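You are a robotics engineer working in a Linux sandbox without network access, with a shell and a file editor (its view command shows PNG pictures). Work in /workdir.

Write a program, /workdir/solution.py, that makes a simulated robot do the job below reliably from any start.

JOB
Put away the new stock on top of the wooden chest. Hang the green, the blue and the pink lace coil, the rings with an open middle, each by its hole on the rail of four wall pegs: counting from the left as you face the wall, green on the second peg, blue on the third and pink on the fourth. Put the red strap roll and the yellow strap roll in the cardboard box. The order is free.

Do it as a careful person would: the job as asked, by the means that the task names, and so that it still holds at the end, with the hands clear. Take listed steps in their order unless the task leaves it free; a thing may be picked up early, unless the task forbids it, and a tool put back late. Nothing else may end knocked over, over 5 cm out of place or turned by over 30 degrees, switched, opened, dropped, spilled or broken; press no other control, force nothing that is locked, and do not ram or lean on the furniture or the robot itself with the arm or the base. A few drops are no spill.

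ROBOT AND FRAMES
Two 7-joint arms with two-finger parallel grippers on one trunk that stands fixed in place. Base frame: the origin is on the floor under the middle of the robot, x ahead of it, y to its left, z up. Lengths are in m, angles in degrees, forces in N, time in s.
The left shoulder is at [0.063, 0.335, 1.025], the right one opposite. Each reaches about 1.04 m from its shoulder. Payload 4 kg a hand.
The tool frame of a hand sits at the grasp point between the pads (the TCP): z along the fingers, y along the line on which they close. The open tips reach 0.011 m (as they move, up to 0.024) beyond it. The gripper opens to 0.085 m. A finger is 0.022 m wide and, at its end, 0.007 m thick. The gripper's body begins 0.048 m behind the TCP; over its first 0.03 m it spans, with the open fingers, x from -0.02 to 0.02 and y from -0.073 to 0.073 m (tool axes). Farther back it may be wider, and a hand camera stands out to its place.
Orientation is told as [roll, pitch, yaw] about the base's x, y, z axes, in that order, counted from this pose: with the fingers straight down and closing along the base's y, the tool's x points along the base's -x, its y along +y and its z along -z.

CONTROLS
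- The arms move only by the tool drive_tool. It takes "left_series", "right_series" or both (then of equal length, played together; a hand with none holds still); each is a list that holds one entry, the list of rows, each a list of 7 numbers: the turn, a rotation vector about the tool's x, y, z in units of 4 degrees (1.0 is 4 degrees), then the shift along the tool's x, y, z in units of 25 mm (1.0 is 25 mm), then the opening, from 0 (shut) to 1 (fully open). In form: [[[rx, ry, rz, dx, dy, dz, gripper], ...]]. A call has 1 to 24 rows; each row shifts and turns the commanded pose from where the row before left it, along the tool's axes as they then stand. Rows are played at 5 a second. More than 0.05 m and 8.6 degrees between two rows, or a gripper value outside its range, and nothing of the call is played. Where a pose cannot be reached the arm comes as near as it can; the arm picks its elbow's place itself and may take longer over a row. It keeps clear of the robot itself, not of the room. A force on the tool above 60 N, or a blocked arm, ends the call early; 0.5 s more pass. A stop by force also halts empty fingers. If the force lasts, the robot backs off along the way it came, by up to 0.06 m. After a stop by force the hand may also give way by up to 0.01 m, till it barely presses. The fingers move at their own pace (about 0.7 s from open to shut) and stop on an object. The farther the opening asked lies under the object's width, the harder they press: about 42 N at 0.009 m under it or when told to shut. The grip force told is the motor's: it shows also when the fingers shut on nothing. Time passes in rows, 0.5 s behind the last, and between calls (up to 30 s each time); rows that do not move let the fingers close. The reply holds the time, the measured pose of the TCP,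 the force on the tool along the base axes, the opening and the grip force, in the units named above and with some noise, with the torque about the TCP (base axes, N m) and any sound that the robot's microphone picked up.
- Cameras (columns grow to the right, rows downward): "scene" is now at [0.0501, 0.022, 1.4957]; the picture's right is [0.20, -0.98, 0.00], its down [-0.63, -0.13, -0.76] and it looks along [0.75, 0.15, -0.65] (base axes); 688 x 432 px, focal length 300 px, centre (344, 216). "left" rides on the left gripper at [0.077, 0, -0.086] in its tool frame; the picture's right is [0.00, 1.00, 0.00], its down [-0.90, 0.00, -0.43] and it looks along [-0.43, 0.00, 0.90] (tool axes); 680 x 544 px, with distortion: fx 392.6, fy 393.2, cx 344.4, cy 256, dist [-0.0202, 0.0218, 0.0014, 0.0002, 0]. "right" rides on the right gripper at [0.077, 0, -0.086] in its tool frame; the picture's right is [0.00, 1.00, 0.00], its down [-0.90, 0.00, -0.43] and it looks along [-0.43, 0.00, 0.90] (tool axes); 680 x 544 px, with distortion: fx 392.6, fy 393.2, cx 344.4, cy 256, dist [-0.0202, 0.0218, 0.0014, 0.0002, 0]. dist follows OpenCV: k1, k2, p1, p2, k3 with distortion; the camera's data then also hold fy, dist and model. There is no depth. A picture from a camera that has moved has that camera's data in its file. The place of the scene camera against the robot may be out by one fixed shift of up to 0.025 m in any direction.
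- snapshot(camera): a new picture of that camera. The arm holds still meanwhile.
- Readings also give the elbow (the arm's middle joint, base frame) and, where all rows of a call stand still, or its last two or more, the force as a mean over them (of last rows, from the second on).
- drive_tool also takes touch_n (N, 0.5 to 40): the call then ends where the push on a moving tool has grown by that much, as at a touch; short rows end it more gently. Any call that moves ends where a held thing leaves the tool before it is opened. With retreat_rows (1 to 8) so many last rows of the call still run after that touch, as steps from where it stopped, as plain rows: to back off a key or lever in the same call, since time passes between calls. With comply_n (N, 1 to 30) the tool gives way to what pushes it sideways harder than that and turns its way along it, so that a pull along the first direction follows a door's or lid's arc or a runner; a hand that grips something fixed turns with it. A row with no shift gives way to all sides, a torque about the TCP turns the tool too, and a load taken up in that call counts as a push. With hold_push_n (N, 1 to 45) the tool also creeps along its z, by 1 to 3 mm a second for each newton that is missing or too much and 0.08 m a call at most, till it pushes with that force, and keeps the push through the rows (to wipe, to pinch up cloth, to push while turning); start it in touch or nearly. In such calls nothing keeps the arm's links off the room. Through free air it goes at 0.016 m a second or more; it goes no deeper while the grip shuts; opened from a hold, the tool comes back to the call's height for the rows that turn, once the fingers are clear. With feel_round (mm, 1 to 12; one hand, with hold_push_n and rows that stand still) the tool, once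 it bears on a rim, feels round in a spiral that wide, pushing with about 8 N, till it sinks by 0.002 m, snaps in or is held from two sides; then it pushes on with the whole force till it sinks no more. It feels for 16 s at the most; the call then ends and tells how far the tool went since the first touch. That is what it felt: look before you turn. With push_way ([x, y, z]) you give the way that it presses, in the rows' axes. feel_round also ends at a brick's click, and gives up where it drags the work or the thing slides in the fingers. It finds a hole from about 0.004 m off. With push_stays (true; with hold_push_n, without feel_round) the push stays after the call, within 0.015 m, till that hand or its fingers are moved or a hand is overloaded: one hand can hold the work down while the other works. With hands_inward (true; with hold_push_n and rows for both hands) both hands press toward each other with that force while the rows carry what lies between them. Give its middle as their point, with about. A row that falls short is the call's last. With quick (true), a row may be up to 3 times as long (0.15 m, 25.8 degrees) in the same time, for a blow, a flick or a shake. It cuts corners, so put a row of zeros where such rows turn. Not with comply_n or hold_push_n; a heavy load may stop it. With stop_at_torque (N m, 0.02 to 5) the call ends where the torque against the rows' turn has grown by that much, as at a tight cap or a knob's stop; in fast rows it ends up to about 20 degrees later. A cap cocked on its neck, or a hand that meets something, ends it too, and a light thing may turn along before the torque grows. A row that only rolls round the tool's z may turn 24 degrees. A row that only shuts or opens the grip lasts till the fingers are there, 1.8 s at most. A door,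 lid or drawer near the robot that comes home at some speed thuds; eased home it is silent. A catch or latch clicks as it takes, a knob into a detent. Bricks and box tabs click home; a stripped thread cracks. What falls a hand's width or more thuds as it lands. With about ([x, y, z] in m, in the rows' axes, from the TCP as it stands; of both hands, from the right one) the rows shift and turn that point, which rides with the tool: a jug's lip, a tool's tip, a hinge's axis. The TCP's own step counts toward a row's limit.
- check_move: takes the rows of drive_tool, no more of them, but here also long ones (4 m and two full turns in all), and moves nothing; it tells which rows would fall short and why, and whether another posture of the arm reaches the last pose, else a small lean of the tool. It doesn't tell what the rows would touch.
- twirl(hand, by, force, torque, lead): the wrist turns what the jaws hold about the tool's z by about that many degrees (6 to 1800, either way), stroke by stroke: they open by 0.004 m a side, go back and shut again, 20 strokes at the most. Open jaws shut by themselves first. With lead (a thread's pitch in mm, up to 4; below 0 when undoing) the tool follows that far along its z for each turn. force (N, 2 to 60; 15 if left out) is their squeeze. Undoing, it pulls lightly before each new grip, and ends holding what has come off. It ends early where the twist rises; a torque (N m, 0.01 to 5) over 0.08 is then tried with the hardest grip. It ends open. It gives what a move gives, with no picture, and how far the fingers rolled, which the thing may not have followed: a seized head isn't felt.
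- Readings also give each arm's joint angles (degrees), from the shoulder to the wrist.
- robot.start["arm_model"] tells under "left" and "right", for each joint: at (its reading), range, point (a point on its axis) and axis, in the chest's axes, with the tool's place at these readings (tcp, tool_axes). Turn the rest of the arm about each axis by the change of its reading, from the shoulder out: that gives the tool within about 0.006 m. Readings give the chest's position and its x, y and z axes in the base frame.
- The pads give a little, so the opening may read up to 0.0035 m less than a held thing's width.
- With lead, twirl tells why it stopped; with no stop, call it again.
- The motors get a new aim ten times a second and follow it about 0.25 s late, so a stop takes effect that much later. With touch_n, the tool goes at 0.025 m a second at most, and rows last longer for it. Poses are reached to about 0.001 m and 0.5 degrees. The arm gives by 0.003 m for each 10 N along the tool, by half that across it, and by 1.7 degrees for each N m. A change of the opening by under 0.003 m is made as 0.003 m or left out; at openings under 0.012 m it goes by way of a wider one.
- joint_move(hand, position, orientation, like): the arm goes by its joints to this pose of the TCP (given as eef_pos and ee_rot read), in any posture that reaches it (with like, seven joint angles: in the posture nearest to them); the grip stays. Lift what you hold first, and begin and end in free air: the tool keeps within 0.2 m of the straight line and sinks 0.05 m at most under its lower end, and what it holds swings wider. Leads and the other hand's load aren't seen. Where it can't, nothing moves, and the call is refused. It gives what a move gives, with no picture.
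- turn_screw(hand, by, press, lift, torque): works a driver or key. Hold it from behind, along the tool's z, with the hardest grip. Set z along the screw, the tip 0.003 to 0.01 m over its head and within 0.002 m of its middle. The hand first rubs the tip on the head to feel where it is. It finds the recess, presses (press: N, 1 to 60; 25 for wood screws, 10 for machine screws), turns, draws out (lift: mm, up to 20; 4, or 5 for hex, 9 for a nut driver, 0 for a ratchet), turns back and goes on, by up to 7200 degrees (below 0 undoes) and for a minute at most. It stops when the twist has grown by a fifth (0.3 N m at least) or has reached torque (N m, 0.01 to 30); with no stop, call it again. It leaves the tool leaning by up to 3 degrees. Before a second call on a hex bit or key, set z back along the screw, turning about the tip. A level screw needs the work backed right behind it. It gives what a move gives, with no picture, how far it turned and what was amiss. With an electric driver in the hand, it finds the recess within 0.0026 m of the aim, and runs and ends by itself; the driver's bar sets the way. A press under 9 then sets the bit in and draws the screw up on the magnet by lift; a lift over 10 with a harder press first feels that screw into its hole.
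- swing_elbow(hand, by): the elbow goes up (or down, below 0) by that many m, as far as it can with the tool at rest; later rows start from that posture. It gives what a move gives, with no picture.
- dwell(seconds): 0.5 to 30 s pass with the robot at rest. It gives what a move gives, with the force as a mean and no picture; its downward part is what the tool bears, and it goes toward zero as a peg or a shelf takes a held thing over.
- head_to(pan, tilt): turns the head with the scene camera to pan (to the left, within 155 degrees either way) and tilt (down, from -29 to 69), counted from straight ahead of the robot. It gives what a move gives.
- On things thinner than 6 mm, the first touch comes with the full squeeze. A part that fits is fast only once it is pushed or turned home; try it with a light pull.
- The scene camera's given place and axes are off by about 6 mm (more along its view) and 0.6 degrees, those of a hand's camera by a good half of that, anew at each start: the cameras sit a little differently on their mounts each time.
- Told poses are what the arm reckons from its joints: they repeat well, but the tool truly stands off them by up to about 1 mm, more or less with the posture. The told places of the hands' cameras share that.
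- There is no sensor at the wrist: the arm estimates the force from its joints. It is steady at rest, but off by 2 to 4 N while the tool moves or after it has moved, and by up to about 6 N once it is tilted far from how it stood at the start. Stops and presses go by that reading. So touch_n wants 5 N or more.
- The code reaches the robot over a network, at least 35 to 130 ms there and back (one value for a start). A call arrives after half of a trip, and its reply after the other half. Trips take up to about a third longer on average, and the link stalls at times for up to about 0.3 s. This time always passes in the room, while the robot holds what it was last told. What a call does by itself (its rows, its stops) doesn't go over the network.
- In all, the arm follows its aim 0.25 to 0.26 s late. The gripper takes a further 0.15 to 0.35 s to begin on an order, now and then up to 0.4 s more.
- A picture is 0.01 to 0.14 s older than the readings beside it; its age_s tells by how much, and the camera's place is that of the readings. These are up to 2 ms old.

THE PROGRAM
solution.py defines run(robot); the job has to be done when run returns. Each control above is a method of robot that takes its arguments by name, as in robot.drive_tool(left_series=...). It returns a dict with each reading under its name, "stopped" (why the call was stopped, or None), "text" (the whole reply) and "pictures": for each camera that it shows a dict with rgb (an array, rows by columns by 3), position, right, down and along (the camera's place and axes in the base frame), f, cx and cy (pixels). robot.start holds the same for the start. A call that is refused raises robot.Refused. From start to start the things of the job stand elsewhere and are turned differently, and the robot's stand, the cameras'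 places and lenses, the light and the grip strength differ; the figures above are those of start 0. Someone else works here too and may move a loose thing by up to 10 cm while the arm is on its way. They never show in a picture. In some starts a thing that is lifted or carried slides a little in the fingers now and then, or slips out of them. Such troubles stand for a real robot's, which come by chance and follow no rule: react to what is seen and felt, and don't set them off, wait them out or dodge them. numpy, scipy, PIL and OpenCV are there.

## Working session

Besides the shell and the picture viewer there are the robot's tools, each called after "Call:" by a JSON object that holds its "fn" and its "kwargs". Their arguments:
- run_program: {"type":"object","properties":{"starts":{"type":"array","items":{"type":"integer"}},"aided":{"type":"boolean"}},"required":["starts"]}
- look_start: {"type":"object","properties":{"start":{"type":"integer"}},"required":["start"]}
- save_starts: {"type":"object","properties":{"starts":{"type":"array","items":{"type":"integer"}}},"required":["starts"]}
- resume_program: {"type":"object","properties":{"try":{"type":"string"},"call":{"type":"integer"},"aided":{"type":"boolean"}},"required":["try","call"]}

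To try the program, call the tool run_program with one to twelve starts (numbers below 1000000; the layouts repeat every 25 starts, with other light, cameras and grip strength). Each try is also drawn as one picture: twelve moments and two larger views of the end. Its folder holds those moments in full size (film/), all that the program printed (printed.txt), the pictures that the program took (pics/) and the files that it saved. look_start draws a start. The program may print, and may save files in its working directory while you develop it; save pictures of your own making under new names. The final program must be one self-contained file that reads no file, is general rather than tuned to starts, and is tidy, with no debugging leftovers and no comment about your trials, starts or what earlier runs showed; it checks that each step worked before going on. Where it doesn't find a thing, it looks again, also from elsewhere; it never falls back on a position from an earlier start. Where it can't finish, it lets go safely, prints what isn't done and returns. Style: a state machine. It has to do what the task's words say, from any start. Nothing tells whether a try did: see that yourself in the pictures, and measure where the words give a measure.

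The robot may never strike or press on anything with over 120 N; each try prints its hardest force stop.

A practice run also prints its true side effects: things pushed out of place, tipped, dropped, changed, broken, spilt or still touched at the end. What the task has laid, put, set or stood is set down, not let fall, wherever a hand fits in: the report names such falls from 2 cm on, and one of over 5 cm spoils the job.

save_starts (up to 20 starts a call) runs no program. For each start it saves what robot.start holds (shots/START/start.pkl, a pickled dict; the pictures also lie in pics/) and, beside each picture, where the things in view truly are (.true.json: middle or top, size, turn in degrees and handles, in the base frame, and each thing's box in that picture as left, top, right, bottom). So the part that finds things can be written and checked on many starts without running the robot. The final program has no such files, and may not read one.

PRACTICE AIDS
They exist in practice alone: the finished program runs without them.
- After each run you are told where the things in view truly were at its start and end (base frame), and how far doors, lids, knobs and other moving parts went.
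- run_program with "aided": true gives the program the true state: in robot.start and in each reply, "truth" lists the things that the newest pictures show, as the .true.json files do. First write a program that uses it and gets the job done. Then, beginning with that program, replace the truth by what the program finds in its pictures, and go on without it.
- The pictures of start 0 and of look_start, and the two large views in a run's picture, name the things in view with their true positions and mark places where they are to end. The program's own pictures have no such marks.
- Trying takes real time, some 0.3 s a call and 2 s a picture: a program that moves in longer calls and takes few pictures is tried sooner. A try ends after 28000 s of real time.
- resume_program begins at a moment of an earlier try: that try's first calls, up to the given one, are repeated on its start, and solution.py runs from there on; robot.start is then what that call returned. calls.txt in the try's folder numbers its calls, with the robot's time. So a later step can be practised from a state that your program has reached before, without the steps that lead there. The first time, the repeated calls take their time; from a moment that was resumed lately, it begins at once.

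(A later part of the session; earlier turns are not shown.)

```bash
cd /workdir && sed -n 1,420p solution.py
```

```text
"""Hang three lace coils on their wall pegs and put two strap rolls in the box.

Job is a state machine. It measures the chest's top and the pegs, and then handles one thing at
a time: survey, aim, grasp, and then hang it, box it or set it down where a better grasp can be
had. A thing that no hand fits round is first dragged into the open. A step that fails its check
raises Setback, which leads to a safe state and a new survey. What is done is read from pictures.

Lengths are in metres, angles in degrees and forces in newtons.
"""

import itertools
from collections import Counter
from contextlib import suppress
from dataclasses import dataclass, replace
from enum import Enum, auto

import cv2
import numpy as np
from scipy.ndimage import map_coordinates
from scipy.spatial.transform import Rotation

# ------------------------------------------------------------------- the job

PEG_OF = {"green": 1, "blue": 2, "pink": 3}  # counted from 0, from the left
ROLLS = ("red", "yellow")
STOCK = (*ROLLS, *PEG_OF)
ROUND = (*STOCK, "purple")  # the purple roll stays where it is

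# Half length, half width and half height of each thing.
SHAPES = {
    "box": (0.1100, 0.0750, 0.025),
    "red": (0.0375, 0.0375, 0.009),
    "yellow": (0.0375, 0.0375, 0.009),
    "green": (0.0385, 0.0340, 0.011),
    "blue": (0.0415, 0.0372, 0.011),
    "pink": (0.0422, 0.0383, 0.011),
    "purple": (0.0310, 0.0310, 0.006),
}
# A coil is a low cone, widest at a ridge this high over its underside.
RIDGE = 0.006
# Its side: how far it lies inside the ridge, at heights from the underside to the top.
COIL_SIDE = np.array([(0.003, 0), (0, RIDGE), (0.0055, 0.018), (0.013, 0.0215)])
HOLE_RADIUS = 0.016
CARDBOARD = 0.003  # thickness of the box's walls and floor
CHEST_DEPTH, CHEST_WIDTH = 0.45, 0.80
ELBOW_ROOM = 0.13  # how far the arms may go beyond the chest's ends

RAIL_HALF = np.array([0.022, CHEST_WIDTH / 2, 0.04])  # of a block that covers the rail
PEG_COUNT = 4
PEG_RADIUS = 0.0055
PEG_REACH = 0.107  # from the wall to a peg's tip
PEG_RISE = 8.0

# Tints (log R/G, log G/B), counted from that of the chest's wood: from pale in a sheen to deep.
TINTS = {
    "wood": ((-0.05, -0.06), (0.035, 0.035)),
    "grey": ((-0.25, -0.31), (-0.22, -0.25)),
    "box": ((0.11, 0.11), (0.17, 0.25)),
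    "green": ((-0.52, -0.10), (-0.95, 0.15)),
    "blue": ((-0.42, -0.62), (-0.80, -0.98)),
    "pink": ((0.18, -0.35), (0.50, -0.46)),
    "red": ((0.42, -0.27), (0.90, -0.24)),
    "yellow": ((0.0, 0.28), (0.08, 0.90)),
    "purple": ((0.03, -0.60), (0.30, -0.93)),
}
LOOK_ALIKE = {"red": "pink", "pink": "red"}  # in a sheen or in shade

# ----------------------------------------------------------------- the robot

SIDES = {"left": 1, "right": -1}
SHOULDER = np.array([0.06, 0.33, 1.0246])
UPPER_ARM, FOREARM, HAND = 0.4208, 0.3143, 0.3095
JOINT_LOW = np.array([-170, -120, -170, 14, -170, -115, -170])
JOINT_HIGH = np.array([170, 120, 170, 140, 170, 115, 170])
AXES_AT_ZERO = np.diag([-1.0, 1.0, -1.0])  # the tool's, where roll, pitch and yaw read 0
ROW_TURN, ROW_SHIFT, MAX_ROWS = 4, 0.025, 24
MAX_GAP = 0.085
FINGER_HALF_WIDTH = 0.011
CAMERA_IN_TOOL = np.array([0.077, 0.0, -0.086])
CAMERA_AXES = np.array([[0.0, -0.903, -0.430], [1.0, 0.0, 0.0], [0.0, -0.430, 0.903]])

# Balls (x, y, z, radius) that cover the hand and the wrist, in the tool frame.
HAND_BALLS = np.array(
    [(0, y, z, 0.023) for y in (-0.052, -0.026, 0, 0.026, 0.052) for z in (-0.064, -0.088)]
    + [(0.052, y, -0.148, 0.032) for y in (-0.025, 0.025)]
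    + [(0.081, 0, -0.103, 0.027), (-0.033, 0, -0.105, 0.031)]
    + [(0, 0, z, 0.050) for z in (-0.125, -0.165, -0.205)]
    + [(0, 0, -0.255, 0.065), (0, 0, -HAND, 0.080)]
)
# Balls that cover a finger, counted from the middle of the inner edge of its tip.
FINGER_BALLS = np.array(
    [(x, 0.004, z, 0.005) for x in (-0.006, 0.006) for z in (-0.005, -0.013, -0.021, -0.030)]
    + [(0, 0.007, -0.022, 0.008), (0, 0.005, -0.040, 0.014), (0, 0.014, -0.055, 0.016)]
    + [(x, y, z, 0.0075) for x in (-0.008, 0.008) for y, z in ((0.015, -0.044), (0.0257, -0.051))]
)
FOREARM_RADII = (0.10, 0.06, 0.06, 0.06, 0.06)  # from the elbow on, which needs room to drift
ELBOW_FREE, ELBOW_DRIFT = 0.385, 0.02  # how far aside it may always go, and how far beyond plan

AHEAD, UP = np.array([1.0, 0.0, 0.0]), np.array([0.0, 0.0, 1.0])
NO_BALLS = np.empty((0, 4))

# --------------------------------------------------------------- how to work

GUARD, GENTLE = 9, 7  # the force that ends a brisk move, and a slow one
OVERSHOOT = 0.025  # how far beyond an expected touch a slow move aims
HOVER = 0.08  # how high a hand stays over the pose in which it takes or leaves a thing
DESCENT = np.outer((0, 0.3, 0.6, 1), HOVER * UP)
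PARK = np.array([0.33, 0.33, 1.10])  # of the left hand, out of the head's view of the chest
TILTS = (0, 10, 20, 30, 40, 50)
TIGHT, ROOMY = 0.0015, 0.012  # the least and the wished-for clearance
RELAY_COST = 12
THREADED = 0.036  # how far beyond the peg's tip a coil is hung
STAND_OFF = 0.085  # how far back from there the hand lines up
DETOURS = np.array([[0, 0, 0.07], [-0.08, 0, 0], [-0.1, 0, 0.08], [-0.2, 0, 0.1]])
MISFIT = 0.0038  # the worst match of an outline that still counts as the thing
MAX_TRIES, MAX_SETBACKS = 10, 40

# Places for a hand's camera; the later ones serve when the first has not been enough.
# Ahead, aside, up and the hand's tilt, in the base frame:
OVERVIEWS = ((0.425, 0.255, 1.33, 55), (0.385, 0.19, 1.33, 60), (0.465, 0.205, 1.33, 50))
# Back and up from the rail:
PEG_VIEWS = ((0.35, 0.305), (0.32, 0.31), (0.37, 0.29))
# Back from the wall, aside, up from the top, and the hand's tilt:
SEARCH_VIEWS = ((0.45, 0.22, 0.46, 55), (0.27, 0.2, 0.42, 45))


class Setback(Exception):
    """A step did not work out."""


# ------------------------------------------------------------------ geometry


def unit(v):
    return v / np.linalg.norm(v, axis=-1, keepdims=True)


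def turn(axis, degrees):
    """Rotation matrices about one of the axes "x", "y" or "z"."""
    vectors = np.multiply.outer(np.radians(degrees), np.eye(3)["xyz".index(axis)])
    matrices = Rotation.from_rotvec(vectors.reshape(-1, 3)).as_matrix()
    return matrices.reshape(*np.shape(degrees), 3, 3)


def hand_axes(heading, tilt):
    """Tool axes with the fingers leaning from straight down toward a heading, camera ahead."""
    return turn("z", heading) @ turn("y", -np.asarray(tilt)) @ np.diag([1.0, -1.0, -1.0])


def turn_between(axes_a, axes_b):
    """The rotation vectors that lead from the first axes to the second, in the first."""
    return Rotation.from_matrix(np.swapaxes(axes_a, -1, -2) @ axes_b).as_rotvec(degrees=True)


def angle_between(axes_a, axes_b):
    return np.linalg.norm(turn_between(axes_a, axes_b), axis=-1)


def bearing(v):
    return np.degrees(np.arctan2(v[..., 1], v[..., 0]))


def grid(*ranges):
    """Every combination of the values, one to a row."""
    return np.array(list(itertools.product(*ranges)), float)


def compass(count):
    """Level unit vectors, evenly spread."""
    return turn("z", np.arange(count) * 360 / count)[:, :, 0]


def on_plane(origin, rays, point, normal=UP):
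    """Where rays from an origin meet a plane."""
    return origin + rays * ((point - origin) @ normal / (rays @ normal))[..., None]


def crossing(origins, rays, within):
    """The point where most of the rays meet, or None if no two of them do."""
    origins, rays = np.array(origins), np.array(rays)
    while len(rays) >= 2:
        across = np.eye(3) - rays[:, :, None] * rays[:, None, :]
        pull = np.einsum("nij,nj->i", across, origins)
        point = np.linalg.lstsq(across.sum(axis=0), pull, rcond=None)[0]
        misses = np.linalg.norm(np.cross(point - origins, rays), axis=1)
        if misses.max() < within:
            return point
        origins, rays = (np.delete(v, misses.argmax(), axis=0) for v in (origins, rays))
    return None


def tip_reach(gap):
    """How far the fingertips stand beyond the TCP: they swing forward as they close."""
    return np.sqrt(0.0575**2 - (gap / 2 - 0.0055) ** 2) - 0.033


def within_limits(joints):
    return ((joints > JOINT_LOW) & (joints < JOINT_HIGH)).all(axis=-1)


def joints_for(side, positions, axes):
    """The elbow-up postures for tool poses; NaN where the arm can't take the pose."""
    sign = SIDES[side]
    span = positions - HAND * axes[..., 2] - SHOULDER * [1, sign, 1]
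    length = np.linalg.norm(span, axis=-1)
    cosine = (length**2 - UPPER_ARM**2 - FOREARM**2) / (2 * UPPER_ARM * FOREARM)
    bend = np.arccos(np.clip(cosine, -1, 1))
    sag = np.arctan2(FOREARM * np.sin(bend), UPPER_ARM + FOREARM * np.cos(bend))
    lift, bend = np.degrees(np.arccos(span[..., 2] / length) - sag), np.degrees(bend)
    forearm = turn("z", bearing(span)) @ turn("y", lift + bend)
    wrist = np.swapaxes(forearm, -1, -2) @ axes @ np.diag([-1.0, -1.0, 1.0])
    twist = (bearing(wrist[..., 2]) + 90) % 180 - 90
    wrist = turn("z", -twist) @ wrist
    pitch = np.degrees(np.arctan2(wrist[..., 0, 2], wrist[..., 2, 2]))
    roll = np.degrees(np.arctan2(wrist[..., 1, 0], wrist[..., 1, 1]))
    joints = [-sign * bearing(span), lift, 0 * lift, bend, sign * twist, pitch, sign * roll]
    joints = np.stack(joints, axis=-1)
    return np.where(within_limits(joints)[..., None], joints, np.nan)


def pose_for(side, joints):
    """The tool's position and axes, and the elbow's position, in these postures."""
    sign = SIDES[side]
    q = np.moveaxis(joints, -1, 0)
    upper = turn("z", -sign * q[0]) @ turn("y", q[1])
    fore = upper @ turn("z", sign * q[2]) @ turn("y", q[3])
    hand = fore @ turn("z", sign * q[4]) @ turn("y", q[5]) @ turn("z", sign * q[6])
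    elbow = SHOULDER * [1, sign, 1] + UPPER_ARM * upper[..., 2]
    position = elbow + FOREARM * fore[..., 2] + HAND * hand[..., 2]
    return position, hand @ np.diag([-1.0, -1.0, 1.0]), elbow


def straight_path(side, start, goal, count):
    """Postures in which the tool goes straight while the wrist's joints turn evenly."""
    joints = np.linspace(start, goal, count)
    line = np.linspace(*pose_for(side, joints[[0, -1]])[0], count)
    nudges = np.eye(7)[[0, 1, 3]]
    for _ in range(6):
        positions = pose_for(side, joints)[0]
        slopes = pose_for(side, joints[:, None] + nudges)[0] - positions[:, None]
        stiffness = slopes @ np.swapaxes(slopes, 1, 2) + 0.002**2 * np.eye(3)
        pull = slopes @ (line - positions)[..., None]
        joints += np.linalg.solve(stiffness, pull)[..., 0] @ nudges
    return joints


def elbows_along(side, joints, positions, axes):
    """Where the elbow goes when the tool takes these poses with the least motion of the joints."""
    elbows = []
    for position, goal in zip(positions, axes):
        for _ in range(3):
            places, frames, nudged = pose_for(side, joints + np.eye(8, 7, -1))
            errors = np.column_stack([position - places, np.radians(turn_between(frames, goal))])
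            joints = joints + np.linalg.lstsq((errors[0] - errors[1:]).T, errors[0], rcond=0.005)[0]
        elbows.append(nudged[0])
    return np.array(elbows)


def arm_balls(positions, axes, elbows, gap, held=None):
    """Balls (x, y, z, radius) that cover the arm from its elbow on, and what it holds."""
    finger = FINGER_BALLS + [0, gap / 2, tip_reach(gap), 0]
    parts = [HAND_BALLS, finger, finger * [1, -1, 1, 1], held.balls() if held else NO_BALLS]
    balls = np.concatenate(parts)
    centres = positions[..., None, :] + balls[:, :3] @ np.swapaxes(axes, -1, -2)
    forearm = np.linspace(elbows, positions - HAND * axes[..., 2], 5, endpoint=False, axis=-2)
    centres = np.concatenate([centres, forearm], axis=-2)
    radii = np.append(balls[:, 3], FOREARM_RADII)
    return np.insert(centres, 3, radii, axis=-1)

# ------------------------------------------------------------------ pictures


def disc(size):
    return cv2.getStructuringElement(cv2.MORPH_ELLIPSE, (size, size))


def opened(mask, size):
    """The mask without its parts that are narrower than size pixels."""
    return cv2.morphologyEx(mask.astype(np.uint8), cv2.MORPH_OPEN, disc(size)) > 0


def grown(mask, size):
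    return cv2.dilate(mask.astype(np.uint8), disc(size)) > 0


def components(mask, min_area):
    """The largest connected parts of a mask, in order of size."""
    count, index, stats, _ = cv2.connectedComponentsWithStats(mask.astype(np.uint8))
    order = sorted(range(1, count), key=lambda i: -stats[i, cv2.CC_STAT_AREA])
    return [index == i for i in order[:8] if stats[i, cv2.CC_STAT_AREA] >= min_area]


def pixels_of(mask):
    return np.argwhere(mask)[:, ::-1]


def hull_of(mask):
    return cv2.convexHull(pixels_of(mask).astype(np.int32)).reshape(-1, 2)


def log_colour(rgb):
    """Per pixel: the tint, which shade and exposure leave alone, and the log brightness."""
    log = cv2.GaussianBlur(np.log(rgb.astype(np.float32) + 4), (0, 0), 0.9)
    return log[..., :2] - log[..., 1:], log.mean(axis=2)


def wood_tint(rgb):
    """The wood's tint in this camera, from a picture that shows the chest and the grey room."""
    tints = log_colour(rgb)[0].reshape(-1, 2)
    edges = np.linspace(-0.8, 0.8, 161)
    counts = cv2.GaussianBlur(np.histogram2d(*tints.T, bins=(edges, edges))[0], (0, 0), 2.5)
    to_grey = np.round(-100 * np.array(TINTS["grey"][1])).astype(int)
    paired = counts * np.roll(counts, to_grey, axis=(0, 1))
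    wood = edges[list(np.unravel_index(paired.argmax(), paired.shape))]
    for _ in range(5):
        wood = np.median(tints[np.linalg.norm(tints - wood, axis=1) < 0.07], axis=0)
    return wood


def tint_distance(tints, pale, deep):
    """How far tints lie from the range between two others."""
    span = np.subtract(deep, pale)
    shares = np.clip((tints - pale) @ span / (span @ span), 0, 1)
    return np.linalg.norm(tints - pale - shares[..., None] * span, axis=-1)


@dataclass
class Blob:
    """A patch of one colour in a picture, with the part of its outline that nothing hides."""

    origin: np.ndarray
    ray: np.ndarray
    pixel: float  # the angle that one pixel spans (radians)
    outline: np.ndarray  # for the box, rays along it; else the normals of planes that touch it
    whole: float  # that part's share
    area: int  # in pixels

    def grain(self, point):
        """How long a pixel is at a point."""
        return self.pixel * np.linalg.norm(point - self.origin)

    def pairs_with(self, other):
        """Whether the two are close views of one place, from different sides."""
        point = crossing([self.origin, other.origin], [self.ray, other.ray], 0.003)
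        if point is None or np.linalg.norm(self.origin - other.origin) < 0.015:
            return False
        return max(self.grain(point), other.grain(point)) < 0.001

    def leeway(self, point):
        """How far the outline may be out at a point."""
        return 0.003 + 1.5 * self.grain(point)


class Camera:
    """The pinhole model of one picture; shift corrects the told place, along the camera's axes."""

    def __init__(self, picture, shift=(0.0, 0.0, 0.0)):
        told = np.column_stack([picture[key] for key in ("right", "down", "along")])
        self.axes = Rotation.from_matrix(told).as_matrix()
        self.origin = picture["position"] + self.axes @ shift
        self.focal = np.array([picture["f"], picture.get("fy", picture["f"])])
        self.centre = np.array([picture["cx"], picture["cy"]])
        self.pixel = 1 / picture["f"]
        self.dist = np.array(picture.get("dist", np.zeros(5)), float)

    def flat(self, pixels):
        """Pixels as points on the plane one unit ahead of the lens."""
        bent = ((pixels - self.centre) / self.focal).reshape(-1, 1, 2)
        return cv2.undistortPoints(bent, np.eye(3), self.dist).reshape(-1, 2)

    def rays(self, pixels):
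        flat = self.flat(pixels)
        return unit(np.column_stack([flat, np.ones(len(flat))]) @ self.axes.T)

    def pixels(self, local):
        """Pixels of points that are given in the camera's own frame."""
        x, y = local[..., 0] / local[..., 2], local[..., 1] / local[..., 2]
        k1, k2, p1, p2, k3 = self.dist
        r2 = x * x + y * y
        radial = 1 + r2 * (k1 + r2 * (k2 + r2 * k3))
        u = x * radial + 2 * p1 * x * y + p2 * (r2 + 2 * x * x)
        v = y * radial + 2 * p2 * x * y + p1 * (r2 + 2 * y * y)
        return np.stack([u, v], axis=-1) * self.focal + self.centre


def finger_shift(picture):
    """The error in a hand camera's told place, found from the edges of its open finger pads."""
    half, inner, tip = FINGER_HALF_WIDTH, MAX_GAP / 2, tip_reach(MAX_GAP)
    ends = np.array(  # each edge runs with its brighter side on the right
        [
            [[0.010, inner + 0.006, tip - 0.0026], [0.010, inner + 0.001, tip - 0.0026]],
            [[0.004, inner, tip], [-0.004, inner, tip]],
            [[-half, inner, tip - 0.008], [-half, inner, tip - 0.034]],
            [[half, inner + 0.0013, tip - 0.034], [half, inner + 0.0013, tip - 0.008]],
            [[half, inner + 0.006, tip - 0.037], [half, inner + 0.002, tip - 0.037]],
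        ]
    )
    ends = np.concatenate([ends, ends[:, ::-1] * [1, -1, 1]])
    local = (np.linspace(ends[:, 0], ends[:, 1], 8, axis=1) - CAMERA_IN_TOOL) @ CAMERA_AXES
    camera, brightness = Camera(picture), log_colour(picture["rgb"])[1]
    brighter = unit(np.diff(camera.pixels(local[:, [0, -1]]), axis=1))[..., ::-1] * [-1, 1]
    shift = np.zeros(3)
    for span, count, width in ((0.014, 21, 3.0), (0.002, 11, 1.5), (0.0004, 7, 1.5)):
        shifts = shift + grid(*[np.linspace(-span, span, count)] * 3)
        spots = camera.pixels(local - shifts[:, None, None])
        bright, dark = (
            map_coordinates(brightness, (spots + sign * width * brighter).T[::-1], order=1).T
            for sign in (1, -1)
        )
        shift = shifts[np.tanh(bright - dark).sum(axis=(1, 2)).argmax()]
    return shift


class View(Camera):
    """A picture whose pixels are sorted by colour; arms are balls that may hide things."""

    def __init__(self, picture, shift, wood, arms):
        super().__init__(picture, shift)
        tints = log_colour(picture["rgb"])[0] - wood
        self.distance = {name: tint_distance(tints, *ends) for name, ends in TINTS.items()}
```

Call:
{"fn": "run_program", "kwargs": {"starts": [200,201,202,203,204,205,206,207,208,209,210,211], "aided": false}}

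```text
start 200: the program ran to its end; ended at 342 s after 154 calls; force stops 0; side effects: none; picture: runs/036_start200/film.png
truly, at the start (base frame, m): lace coil middle [0.66, -0.05, 0.871], turned -99.0 degrees; third coil peg top [0.935, -0.12, 1.162], turned -90.0 degrees; lace coil middle [0.582, 0.129, 0.871], turned -87.0 degrees; second coil peg top [0.935, 0.04, 1.162], turned -90.0 degrees; lace coil middle [0.591, -0.234, 0.871], turned 8.0 degrees; fourth coil peg top [0.935, -0.28, 1.162], turned -90.0 degrees; wide strap roll middle [0.902, 0.023, 0.869], turned 165.0 degrees; order box middle [0.773, 0.263, 0.885], turned 64.0 degrees; wide strap roll middle [0.924, -0.106, 0.869], turned 122.0 degrees
truly, at the end (base frame, m): lace coil middle [0.935, -0.12, 1.145], turned -42.0 degrees; third coil peg top [0.935, -0.12, 1.162], turned -90.0 degrees; lace coil middle [0.932, 0.04, 1.143], turned 8.0 degrees; second coil peg top [0.935, 0.04, 1.162], turned -90.0 degrees; lace coil middle [0.945, -0.28, 1.142], turned -170.0 degrees; fourth coil peg top [0.935, -0.28, 1.162], turned -90.0 degrees; wide strap roll middle [0.763, 0.209, 0.873], turned 113.0 degrees; order box middle [0.773, 0.263, 0.885], turned 64.0 degrees; wide strap roll middle [0.801, 0.293, 0.873], turned 157.0 degrees; small spray bottle middle [0.1, -0.6, 0.872], turned 0.0 degrees
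truly, parts that move: top stock chest drawer slides from 0 (shut) to 343 (open) mm: 0 at the start, 0 to 0 on the way, 0 at the end; second stock chest drawer slides from 0 (shut) to 343 (open) mm: 0 at the start, 0 to 0 on the way, 0 at the end
GRASP: the red one is not between the fingers as it should be

start 201: the program ran to its end; ended at 293 s after 130 calls; force stops 0; side effects: none; picture: runs/036_start201/film.png
truly, at the start (base frame, m): lace coil middle [0.513, 0.051, 0.871], turned -13.0 degrees; third coil peg top [0.835, -0.07, 1.162], turned -90.0 degrees; lace coil middle [0.493, 0.204, 0.871], turned 1.0 degrees; second coil peg top [0.835, 0.09, 1.162], turned -90.0 degrees; lace coil middle [0.541, -0.149, 0.871], turned 62.0 degrees; fourth coil peg top [0.835, -0.23, 1.162], turned -90.0 degrees; wide strap roll middle [0.831, 0.169, 0.869], turned 162.0 degrees; order box middle [0.603, 0.345, 0.885], turned -7.0 degrees; wide strap roll middle [0.854, -0.081, 0.869], turned -32.0 degrees
truly, at the end (base frame, m): lace coil middle [0.832, -0.069, 1.143], turned 114.0 degrees; third coil peg top [0.835, -0.07, 1.162], turned -90.0 degrees; lace coil middle [0.835, 0.091, 1.142], turned -9.0 degrees; second coil peg top [0.835, 0.09, 1.162], turned -90.0 degrees; lace coil middle [0.839, -0.23, 1.142], turned 88.0 degrees; fourth coil peg top [0.835, -0.23, 1.162], turned -90.0 degrees; wide strap roll middle [0.565, 0.36, 0.873], turned -55.0 degrees; order box middle [0.603, 0.345, 0.885], turned -7.0 degrees; wide strap roll middle [0.656, 0.363, 0.873], turned 45.0 degrees
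truly, parts that move: top stock chest drawer slides from 0 (shut) to 343 (open) mm: 0 at the start, 0 to 0 on the way, 0 at the end; second stock chest drawer slides from 0 (shut) to 343 (open) mm: 0 at the start, 0 to 0 on the way, 0 at the end

start 202: the program ran to its end; ended at 283 s after 128 calls; force stops 0; side effects: none; picture: runs/036_start202/film.png
truly, at the start (base frame, m): lace coil middle [0.594, -0.057, 0.871], turned -117.0 degrees; third coil peg top [0.885, -0.07, 1.162], turned -90.0 degrees; lace coil middle [0.563, 0.1, 0.871], turned -145.0 degrees; second coil peg top [0.885, 0.09, 1.162], turned -90.0 degrees; lace coil middle [0.576, -0.194, 0.871], turned 172.0 degrees; fourth coil peg top [0.885, -0.23, 1.162], turned -90.0 degrees; wide strap roll middle [0.772, -0.102, 0.869], turned 154.0 degrees; order box middle [0.776, 0.26, 0.885], turned -179.0 degrees; wide strap roll middle [0.857, 0.063, 0.869], turned -41.0 degrees
truly, at the end (base frame, m): lace coil middle [0.879, -0.07, 1.146], turned -25.0 degrees; third coil peg top [0.885, -0.07, 1.162], turned -90.0 degrees; lace coil middle [0.88, 0.09, 1.146], turned 89.0 degrees; second coil peg top [0.885, 0.09, 1.162], turned -90.0 degrees; lace coil middle [0.882, -0.231, 1.144], turned 10.0 degrees; fourth coil peg top [0.885, -0.23, 1.162], turned -90.0 degrees; wide strap roll middle [0.755, 0.283, 0.873], turned -125.0 degrees; order box middle [0.776, 0.26, 0.885], turned -179.0 degrees; wide strap roll middle [0.826, 0.235, 0.873], turned -84.0 degrees; small spray bottle middle [0.05, -0.55, 0.872], turned 0.0 degrees; narrow strap roll middle [0.692, -0.21, 0.866], turned 78.0 degrees
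truly, parts that move: top stock chest drawer slides from 0 (shut) to 343 (open) mm: 0 at the start, 0 to 0 on the way, 0 at the end; second stock chest drawer slides from 0 (shut) to 343 (open) mm: 0 at the start, 0 to 0 on the way, 0 at the end

start 203: the program ran to its end; ended at 358 s after 166 calls; force stops 0; side effects: none; picture: runs/036_start203/film.png
truly, at the start (base frame, m): lace coil middle [0.626, 0.009, 0.871], turned -75.0 degrees; third coil peg top [0.935, -0.07, 1.162], turned -90.0 degrees; lace coil middle [0.643, 0.137, 0.871], turned 178.0 degrees; second coil peg top [0.935, 0.09, 1.162], turned -90.0 degrees; lace coil middle [0.629, -0.107, 0.871], turned 90.0 degrees; fourth coil peg top [0.935, -0.23, 1.162], turned -90.0 degrees; wide strap roll middle [0.824, 0.2, 0.869], turned 24.0 degrees; order box middle [0.84, 0.347, 0.885], turned 0.0 degrees; wide strap roll middle [0.915, -0.175, 0.869], turned 146.0 degrees
truly, at the end (base frame, m): lace coil middle [0.929, -0.07, 1.146], turned -18.0 degrees; third coil peg top [0.935, -0.07, 1.162], turned -90.0 degrees; lace coil middle [0.935, 0.09, 1.145], turned 27.0 degrees; second coil peg top [0.935, 0.09, 1.162], turned -90.0 degrees; lace coil middle [0.928, -0.23, 1.145], turned -170.0 degrees; fourth coil peg top [0.935, -0.23, 1.162], turned -90.0 degrees; wide strap roll middle [0.903, 0.373, 0.873], turned 69.0 degrees; order box middle [0.841, 0.347, 0.885], turned 0.0 degrees; wide strap roll middle [0.812, 0.361, 0.873], turned -129.0 degrees
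truly, parts that move: top stock chest drawer slides from 0 (shut) to 343 (open) mm: 0 at the start, 0 to 0 on the way, 0 at the end; second stock chest drawer slides from 0 (shut) to 343 (open) mm: 0 at the start, 0 to 0 on the way, 0 at the end
GRASP: the red one has moved
HANG: stopped in row 8 (right hand): the held thing left the tool; the commanded pose is now the measured one

start 204: the program ran to its end; ended at 272 s after 124 calls; force stops 0; side effects: none; picture: runs/036_start204/film.png
truly, at the start (base frame, m): lace coil middle [0.511, -0.103, 0.871], turned 96.0 degrees; third coil peg top [0.835, -0.07, 1.162], turned -90.0 degrees; lace coil middle [0.501, 0.153, 0.871], turned 171.0 degrees; second coil peg top [0.835, 0.09, 1.162], turned -90.0 degrees; lace coil middle [0.494, -0.211, 0.871], turned 162.0 degrees; fourth coil peg top [0.835, -0.23, 1.162], turned -90.0 degrees; wide strap roll middle [0.753, 0.043, 0.869], turned -40.0 degrees; order box middle [0.733, 0.269, 0.885], turned 178.0 degrees; wide strap roll middle [0.763, -0.107, 0.869], turned 131.0 degrees
truly, at the end (base frame, m): lace coil middle [0.83, -0.069, 1.143], turned 83.0 degrees; third coil peg top [0.835, -0.07, 1.162], turned -90.0 degrees; lace coil middle [0.833, 0.09, 1.145], turned 66.0 degrees; second coil peg top [0.835, 0.09, 1.162], turned -90.0 degrees; lace coil middle [0.829, -0.231, 1.145], turned 2.0 degrees; fourth coil peg top [0.835, -0.23, 1.162], turned -90.0 degrees; wide strap roll middle [0.702, 0.256, 0.873], turned -83.0 degrees; order box middle [0.733, 0.269, 0.885], turned 178.0 degrees; wide strap roll middle [0.782, 0.281, 0.873], turned -166.0 degrees; narrow strap roll middle [0.675, -0.21, 0.866],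 turned 78.0 degrees
truly, parts that move: top stock chest drawer slides from 0 (shut) to 343 (open) mm: 0 at the start, 0 to 0 on the way, 0 at the end; second stock chest drawer slides from 0 (shut) to 343 (open) mm: 0 at the start, 0 to 0 on the way, 0 at the end

start 205: the program ran to its end; ended at 308 s after 140 calls; force stops 0; side effects: none; picture: runs/036_start205/film.png
truly, at the start (base frame, m): lace coil middle [0.608, -0.063, 0.871], turned 24.0 degrees; third coil peg top [0.885, -0.07, 1.162], turned -90.0 degrees; lace coil middle [0.569, 0.11, 0.871], turned 173.0 degrees; second coil peg top [0.885, 0.09, 1.162], turned -90.0 degrees; lace coil middle [0.579, -0.212, 0.871], turned 146.0 degrees; fourth coil peg top [0.885, -0.23, 1.162], turned -90.0 degrees; wide strap roll middle [0.851, 0.061, 0.869], turned -21.0 degrees; order box middle [0.773, 0.282, 0.885], turned 141.0 degrees; wide strap roll middle [0.89, -0.054, 0.869], turned 43.0 degrees
truly, at the end (base frame, m): lace coil middle [0.882, -0.069, 1.143], turned 97.0 degrees; third coil peg top [0.885, -0.07, 1.162], turned -90.0 degrees; lace coil middle [0.88, 0.088, 1.147], turned -81.0 degrees; second coil peg top [0.885, 0.09, 1.162], turned -90.0 degrees; lace coil middle [0.882, -0.231, 1.144], turned 15.0 degrees; fourth coil peg top [0.885, -0.23, 1.162], turned -90.0 degrees; wide strap roll middle [0.823, 0.261, 0.873], turned -4.0 degrees; order box middle [0.773, 0.282, 0.885], turned 142.0 degrees; wide strap roll middle [0.743, 0.293, 0.873], turned 84.0 degrees; small spray bottle middle [0.05, -0.55, 0.872], turned 0.0 degrees
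truly, parts that move: top stock chest drawer slides from 0 (shut) to 343 (open) mm: 0 at the start, 0 to 0 on the way, 0 at the end; second stock chest drawer slides from 0 (shut) to 343 (open) mm: 0 at the start, 0 to 0 on the way, 0 at the end

start 206: the program ran to its end; ended at 310 s after 141 calls; force stops 0; side effects: none; picture: runs/036_start206/film.png
truly, at the start (base frame, m): lace coil middle [0.55, -0.055, 0.871], turned 180.0 degrees; third coil peg top [0.885, -0.12, 1.162], turned -90.0 degrees; lace coil middle [0.551, 0.047, 0.871], turned 36.0 degrees; lace coil middle [0.54, -0.222, 0.871], turned 104.0 degrees; fourth coil peg top [0.885, -0.28, 1.162], turned -90.0 degrees; wide strap roll middle [0.657, -0.142, 0.869], turned -69.0 degrees; order box middle [0.626, 0.262, 0.885], turned 47.0 degrees; wide strap roll middle [0.868, -0.254, 0.869], turned -155.0 degrees
truly, at the end (base frame, m): lace coil middle [0.879, -0.12, 1.146], turned -156.0 degrees; third coil peg top [0.885, -0.12, 1.162], turned -90.0 degrees; lace coil middle [0.876, 0.04, 1.143], turned 26.0 degrees; second coil peg top [0.885, 0.04, 1.162], turned -90.0 degrees; lace coil middle [0.886, -0.281, 1.144], turned 55.0 degrees; fourth coil peg top [0.885, -0.28, 1.162], turned -90.0 degrees; wide strap roll middle [0.608, 0.225, 0.873], turned -137.0 degrees; order box middle [0.626, 0.262, 0.885], turned 47.0 degrees; wide strap roll middle [0.671, 0.291, 0.873], turned -89.0 degrees; narrow strap roll middle [0.688, -0.26, 0.866], turned 78.0 degrees
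truly, parts that move: top stock chest drawer slides from 0 (shut) to 343 (open) mm: 0 at the start, 0 to 0 on the way, 0 at the end; second stock chest drawer slides from 0 (shut) to 343 (open) mm: 0 at the start, 0 to 0 on the way, 0 at the end; bench power switch turns from -14 (shut) to 14 (open) degrees: -14 at the start, -14 to -14 on the way, -14 at the end

start 207: the program ran to its end; ended at 316 s after 139 calls; force stops 0; side effects: none; picture: runs/036_start207/film.png
truly, at the start (base frame, m): lace coil middle [0.584, -0.084, 0.871], turned 54.0 degrees; third coil peg top [0.885, -0.07, 1.162], turned -90.0 degrees; lace coil middle [0.557, 0.132, 0.871], turned -84.0 degrees; second coil peg top [0.885, 0.09, 1.162], turned -90.0 degrees; lace coil middle [0.605, -0.265, 0.871], turned 57.0 degrees; fourth coil peg top [0.885, -0.23, 1.162], turned -90.0 degrees; wide strap roll middle [0.715, 0.079, 0.869], turned 42.0 degrees; order box middle [0.732, 0.312, 0.885], turned -87.0 degrees; wide strap roll middle [0.881, -0.082, 0.869], turned 87.0 degrees
truly, at the end (base frame, m): lace coil middle [0.88, -0.069, 1.143], turned 97.0 degrees; third coil peg top [0.885, -0.07, 1.162], turned -90.0 degrees; lace coil middle [0.877, 0.09, 1.143], turned 27.0 degrees; second coil peg top [0.885, 0.09, 1.162], turned -90.0 degrees; lace coil middle [0.878, -0.23, 1.144], turned 13.0 degrees; fourth coil peg top [0.885, -0.23, 1.162], turned -90.0 degrees; wide strap roll middle [0.726, 0.268, 0.873], turned 15.0 degrees; order box middle [0.732, 0.312, 0.885], turned -87.0 degrees; wide strap roll middle [0.741, 0.361, 0.873], turned 158.0 degrees; small spray bottle middle [0.05, -0.55, 0.872], turned 0.0 degrees
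truly, parts that move: top stock chest drawer slides from 0 (shut) to 343 (open) mm: 0 at the start, 0 to 0 on the way, 0 at the end; second stock chest drawer slides from 0 (shut) to 343 (open) mm: 0 at the start, 0 to 0 on the way, 0 at the end

start 208: the program ran to its end; ended at 441 s after 207 calls; force stops 0; side effects: none; picture: runs/036_start208/film.png
truly, at the start (base frame, m): lace coil middle [0.529, -0.048, 0.871], turned 117.0 degrees; third coil peg top [0.835, -0.12, 1.162], turned -90.0 degrees; lace coil middle [0.532, 0.082, 0.871], turned -151.0 degrees; second coil peg top [0.835, 0.04, 1.162], turned -90.0 degrees; lace coil middle [0.515, -0.203, 0.871], turned -158.0 degrees; fourth coil peg top [0.835, -0.28, 1.162], turned -90.0 degrees; wide strap roll middle [0.788, -0.019, 0.869], turned 159.0 degrees; order box middle [0.776, 0.135, 0.885], turned -171.0 degrees; wide strap roll middle [0.837, -0.328, 0.869], turned -131.0 degrees
truly, at the end (base frame, m): lace coil middle [0.755, -0.149, 0.871], turned -5.0 degrees; third coil peg top [0.835, -0.12, 1.162], turned -90.0 degrees; lace coil middle [0.828, 0.04, 1.146], turned 48.0 degrees; second coil peg top [0.835, 0.04, 1.162], turned -90.0 degrees; lace coil middle [0.832, -0.281, 1.144], turned 1.0 degrees; fourth coil peg top [0.835, -0.28, 1.162], turned -90.0 degrees; wide strap roll middle [0.739, 0.116, 0.873], turned -174.0 degrees; order box middle [0.776, 0.135, 0.885], turned -171.0 degrees; wide strap roll middle [0.827, 0.13, 0.873], turned -112.0 degrees; narrow strap roll middle [0.638, -0.26, 0.866], turned 78.0 degrees
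truly, parts that move: top stock chest drawer slides from 0 (shut) to 343 (open) mm: 0 at the start, 0 to 0 on the way, 0 at the end; second stock chest drawer slides from 0 (shut) to 343 (open) mm: 0 at the start, 0 to 0 on the way, 0 at the end; bench power switch turns from -14 (shut) to 14 (open) degrees: -14 at the start, -14 to -14 on the way, -14 at the end
GRASP: stopped in row 4 (right hand): the held thing left the tool; the commanded pose is now the measured one
BOX: stopped in row 10 (right hand): the held thing left the tool; the commanded pose is now the measured one
HANG: stopped in row 21 (right hand): the held thing left the tool; the commanded pose is now the measured one
AIM: the blue one is not under the hand
AIM: the blue one is not under the hand
AIM: the blue one is not under the hand
AIM: the blue one is not under the hand
AIM: the blue one is not under the hand
AIM: the blue one is not under the hand
AIM: the blue one is not under the hand
AIM: the blue one is not under the hand
AIM: the blue one is not under the hand
Not done: the blue lace coil

start 209: the program ran to its end; ended at 289 s after 128 calls; force stops 0; side effects: none; picture: runs/036_start209/film.png
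truly, at the start (base frame, m): lace coil middle [0.612, 0.008, 0.871], turned -173.0 degrees; third coil peg top [0.885, -0.07, 1.162], turned -90.0 degrees; lace coil middle [0.551, 0.1, 0.871], turned 3.0 degrees; second coil peg top [0.885, 0.09, 1.162], turned -90.0 degrees; lace coil middle [0.575, -0.247, 0.871], turned 155.0 degrees; wide strap roll middle [0.832, 0.113, 0.869], turned 6.0 degrees; order box middle [0.698, 0.336, 0.885], turned 15.0 degrees; wide strap roll middle [0.722, 0.129, 0.869], turned 78.0 degrees
truly, at the end (base frame, m): lace coil middle [0.885, -0.07, 1.145], turned -66.0 degrees; third coil peg top [0.885, -0.07, 1.162], turned -90.0 degrees; lace coil middle [0.88, 0.09, 1.143], turned 26.0 degrees; second coil peg top [0.885, 0.09, 1.162], turned -90.0 degrees; lace coil middle [0.886, -0.231, 1.143], turned 24.0 degrees; fourth coil peg top [0.885, -0.23, 1.162], turned -90.0 degrees; wide strap roll middle [0.653, 0.313, 0.873], turned -105.0 degrees; order box middle [0.698, 0.336, 0.885], turned 15.0 degrees; wide strap roll middle [0.742, 0.333, 0.873], turned 48.0 degrees; small spray bottle middle [0.05, -0.55, 0.872], turned 0.0 degrees
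truly, parts that move: top stock chest drawer slides from 0 (shut) to 343 (open) mm: 0 at the start, 0 to 0 on the way, 0 at the end; second stock chest drawer slides from 0 (shut) to 343 (open) mm: 0 at the start, 0 to 0 on the way, 0 at the end

start 210: the program ran to its end; ended at 263 s after 121 calls; force stops 0; side effects: none; picture: runs/036_start210/film.png
truly, at the start (base frame, m): lace coil middle [0.605, -0.054, 0.871], turned -171.0 degrees; third coil peg top [0.935, -0.07, 1.162], turned -90.0 degrees; lace coil middle [0.638, 0.195, 0.871], turned -160.0 degrees; second coil peg top [0.935, 0.09, 1.162], turned -90.0 degrees; lace coil middle [0.619, -0.191, 0.871], turned -34.0 degrees; fourth coil peg top [0.935, -0.23, 1.162], turned -90.0 degrees; wide strap roll middle [0.677, 0.336, 0.869], turned -77.0 degrees; order box middle [0.863, 0.306, 0.885], turned -8.0 degrees; wide strap roll middle [0.814, -0.012, 0.869], turned -98.0 degrees
truly, at the end (base frame, m): lace coil middle [0.932, -0.07, 1.145], turned -6.0 degrees; third coil peg top [0.935, -0.07, 1.162], turned -90.0 degrees; lace coil middle [0.931, 0.09, 1.145], turned 44.0 degrees; second coil peg top [0.935, 0.09, 1.162], turned -90.0 degrees; lace coil middle [0.934, -0.23, 1.143], turned 157.0 degrees; fourth coil peg top [0.935, -0.23, 1.162], turned -90.0 degrees; wide strap roll middle [0.805, 0.313, 0.873], turned -85.0 degrees; order box middle [0.863, 0.306, 0.885], turned -8.0 degrees; wide strap roll middle [0.906, 0.312, 0.873], turned -41.0 degrees; small spray bottle middle [0.1, -0.55, 0.872], turned 0.0 degrees
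truly, parts that move: top stock chest drawer slides from 0 (shut) to 343 (open) mm: 0 at the start, 0 to 0 on the way, 0 at the end; second stock chest drawer slides from 0 (shut) to 343 (open) mm: 0 at the start, 0 to 0 on the way, 0 at the end

start 211: the program ran to its end; ended at 331 s after 152 calls; force stops 0; side effects: none; picture: runs/036_start211/film.png
truly, at the start (base frame, m): lace coil middle [0.571, -0.01, 0.871], turned 102.0 degrees; third coil peg top [0.885, -0.07, 1.162], turned -90.0 degrees; lace coil middle [0.549, 0.182, 0.871], turned 110.0 degrees; second coil peg top [0.885, 0.09, 1.162], turned -90.0 degrees; lace coil middle [0.537, -0.185, 0.871], turned 88.0 degrees; fourth coil peg top [0.885, -0.23, 1.162], turned -90.0 degrees; wide strap roll middle [0.866, 0.029, 0.869], turned 4.0 degrees; order box middle [0.806, 0.327, 0.885], turned -155.0 degrees; wide strap roll middle [0.87, -0.098, 0.869], turned 145.0 degrees
truly, at the end (base frame, m): lace coil middle [0.879, -0.069, 1.144], turned 63.0 degrees; third coil peg top [0.885, -0.07, 1.162], turned -90.0 degrees; lace coil middle [0.88, 0.09, 1.146], turned 56.0 degrees; second coil peg top [0.885, 0.09, 1.162], turned -90.0 degrees; lace coil middle [0.881, -0.23, 1.144], turned 21.0 degrees; fourth coil peg top [0.885, -0.23, 1.162], turned -90.0 degrees; wide strap roll middle [0.783, 0.33, 0.873], turned 92.0 degrees; order box middle [0.806, 0.327, 0.885], turned -155.0 degrees; wide strap roll middle [0.866, 0.341, 0.873], turned 176.0 degrees; small spray bottle middle [0.05, -0.55, 0.872], turned 0.0 degrees
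truly, parts that move: top stock chest drawer slides from 0 (shut) to 343 (open) mm: 0 at the start, 0 to 0 on the way, 0 at the end; second stock chest drawer slides from 0 (shut) to 343 (open) mm: 0 at the start, 0 to 0 on the way, 0 at the end
GRASP: stopped in row 4 (left hand): the held thing left the tool; the commanded pose is now the measured one
```

View /workdir/runs/036_start208/film.png

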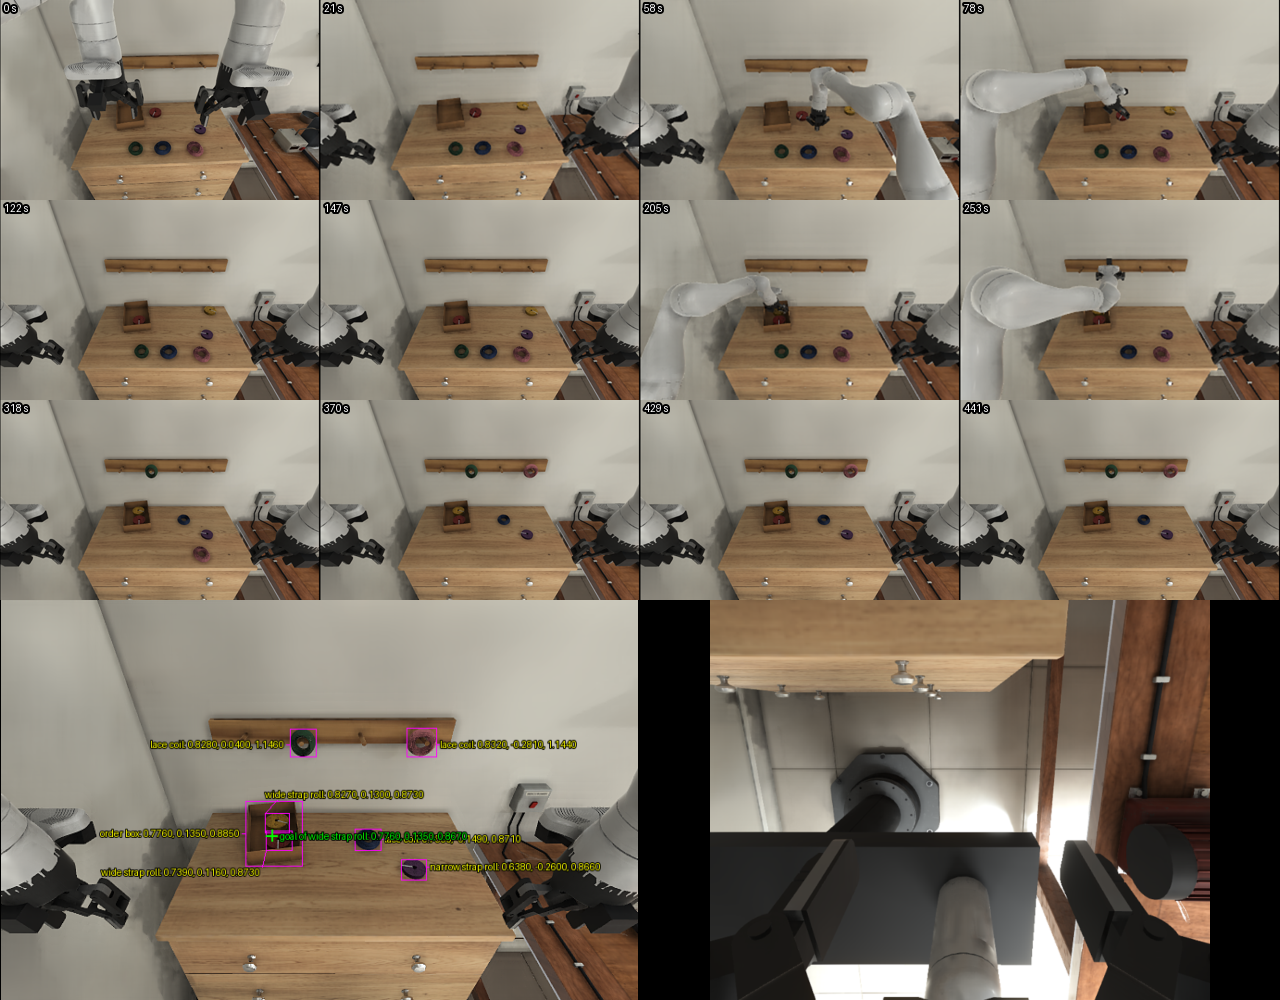

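```bash
cd /workdir && ls runs/036_start208 runs/036_start208/pics | head -120; tail -100 runs/036_start208/calls.txt | cut -c1-200
```

```text
runs/036_start208:
calls.txt
film
film.png
pics
printed.txt
solution.py

runs/036_start208/pics:
000_left.json
000_left.png
000_right.json
000_right.png
000_scene.json
000_scene.png
004_left.json
004_left.png
010_right.json
010_right.png
014_scene.json
014_scene.png
018_left.json
018_left.png
020_left.json
020_left.png
024_right.json
024_right.png
027_right.json
027_right.png
031_right.json
031_right.png
042_scene.json
042_scene.png
046_left.json
046_left.png
048_left.json
048_left.png
051_left.json
051_left.png
058_left.json
058_left.png
061_left.json
061_left.png
068_left.json
068_left.png
073_scene.json
073_scene.png
075_right.json
075_right.png
078_right.json
078_right.png
080_right.json
080_right.png
088_scene.json
088_scene.png
090_right.json
090_right.png
092_right.json
092_right.png
095_right.json
095_right.png
103_scene.json
103_scene.png
105_left.json
105_left.png
107_left.json
107_left.png
110_left.json
110_left.png
115_left.json
115_left.png
122_left.json
122_left.png
125_scene.json
125_scene.png
127_left.json
127_left.png
129_left.json
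129_left.png
132_left.json
132_left.png
138_left.json
138_left.png
140_left.json
140_left.png
147_scene.json
147_scene.png
149_right.json
149_right.png
152_right.json
152_right.png
155_right.json
155_right.png
163_scene.json
163_scene.png
165_right.json
165_right.png
169_scene.json
169_scene.png
171_right.json
171_right.png
175_scene.json
175_scene.png
177_right.json
177_right.png
179_right.json
179_right.png
181_right.json
181_right.png
186_right.json
186_right.png
188_right.json
188_right.png
190_right.json
190_right.png
197_scene.json
197_scene.png
199_right.json
199_right.png
203_scene.json
108 229.5 s drive_tool
109 234.6 s drive_tool
110 239.2 s joint_move
111 239.3 s snapshot
112 244.1 s drive_tool
113 244.2 s snapshot
114 248.5 s drive_tool
115 251.0 s drive_tool
116 252.6 s drive_tool
117 254.3 s drive_tool
118 259.1 s drive_tool
119 259.2 s snapshot
120 265.6 s drive_tool
121 265.7 s snapshot
122 268.4 s drive_tool
123 270.2 s joint_move
124 270.4 s snapshot
125 275.0 s drive_tool
126 275.1 s snapshot
127 278.0 s drive_tool
128 279.4 s drive_tool
129 284.6 s drive_tool
130 285.8 s drive_tool
131 287.8 s drive_tool
132 292.1 s drive_tool
133 292.2 s snapshot
134 297.3 s drive_tool
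135 297.4 s snapshot
136 299.3 s drive_tool
137 300.5 s drive_tool
138 304.8 s drive_tool
139 304.9 s snapshot
140 310.3 s drive_tool
141 310.4 s snapshot
142 312.8 s drive_tool
143 314.1 s drive_tool
144 317.6 s drive_tool
145 317.7 s snapshot
146 321.6 s drive_tool
147 321.7 s snapshot
148 323.9 s drive_tool
149 324.0 s snapshot
150 328.5 s drive_tool
151 328.6 s snapshot
152 331.1 s drive_tool
153 332.6 s drive_tool
154 336.5 s drive_tool
155 336.6 s snapshot
156 338.0 s drive_tool
157 338.1 s snapshot
158 342.8 s drive_tool
159 342.9 s snapshot
160 348.2 s drive_tool
161 350.7 s drive_tool
162 352.3 s drive_tool
163 354.0 s drive_tool
164 358.3 s drive_tool
165 358.4 s snapshot
166 363.4 s drive_tool
167 363.5 s snapshot
168 365.4 s drive_tool
169 366.6 s drive_tool
170 370.3 s drive_tool
171 370.4 s snapshot
172 375.4 s drive_tool
173 375.5 s snapshot
174 377.4 s drive_tool
175 378.6 s drive_tool
176 382.2 s drive_tool
177 382.3 s snapshot
178 387.2 s drive_tool
179 387.4 s snapshot
180 389.2 s drive_tool
181 390.4 s drive_tool
182 394.1 s drive_tool
183 394.2 s snapshot
184 399.1 s drive_tool
185 399.2 s snapshot
186 401.1 s drive_tool
187 402.3 s drive_tool
188 406.0 s drive_tool
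189 406.1 s snapshot
190 411.0 s drive_tool
191 411.2 s snapshot
192 413.0 s drive_tool
193 414.3 s drive_tool
194 417.8 s drive_tool
195 417.9 s snapshot
196 422.3 s drive_tool
197 422.4 s snapshot
198 424.2 s drive_tool
199 425.4 s drive_tool
200 429.0 s drive_tool
201 429.1 s snapshot
202 434.0 s drive_tool
203 434.1 s snapshot
204 435.9 s drive_tool
205 437.1 s drive_tool
206 440.7 s drive_tool
207 440.8 s snapshot
```

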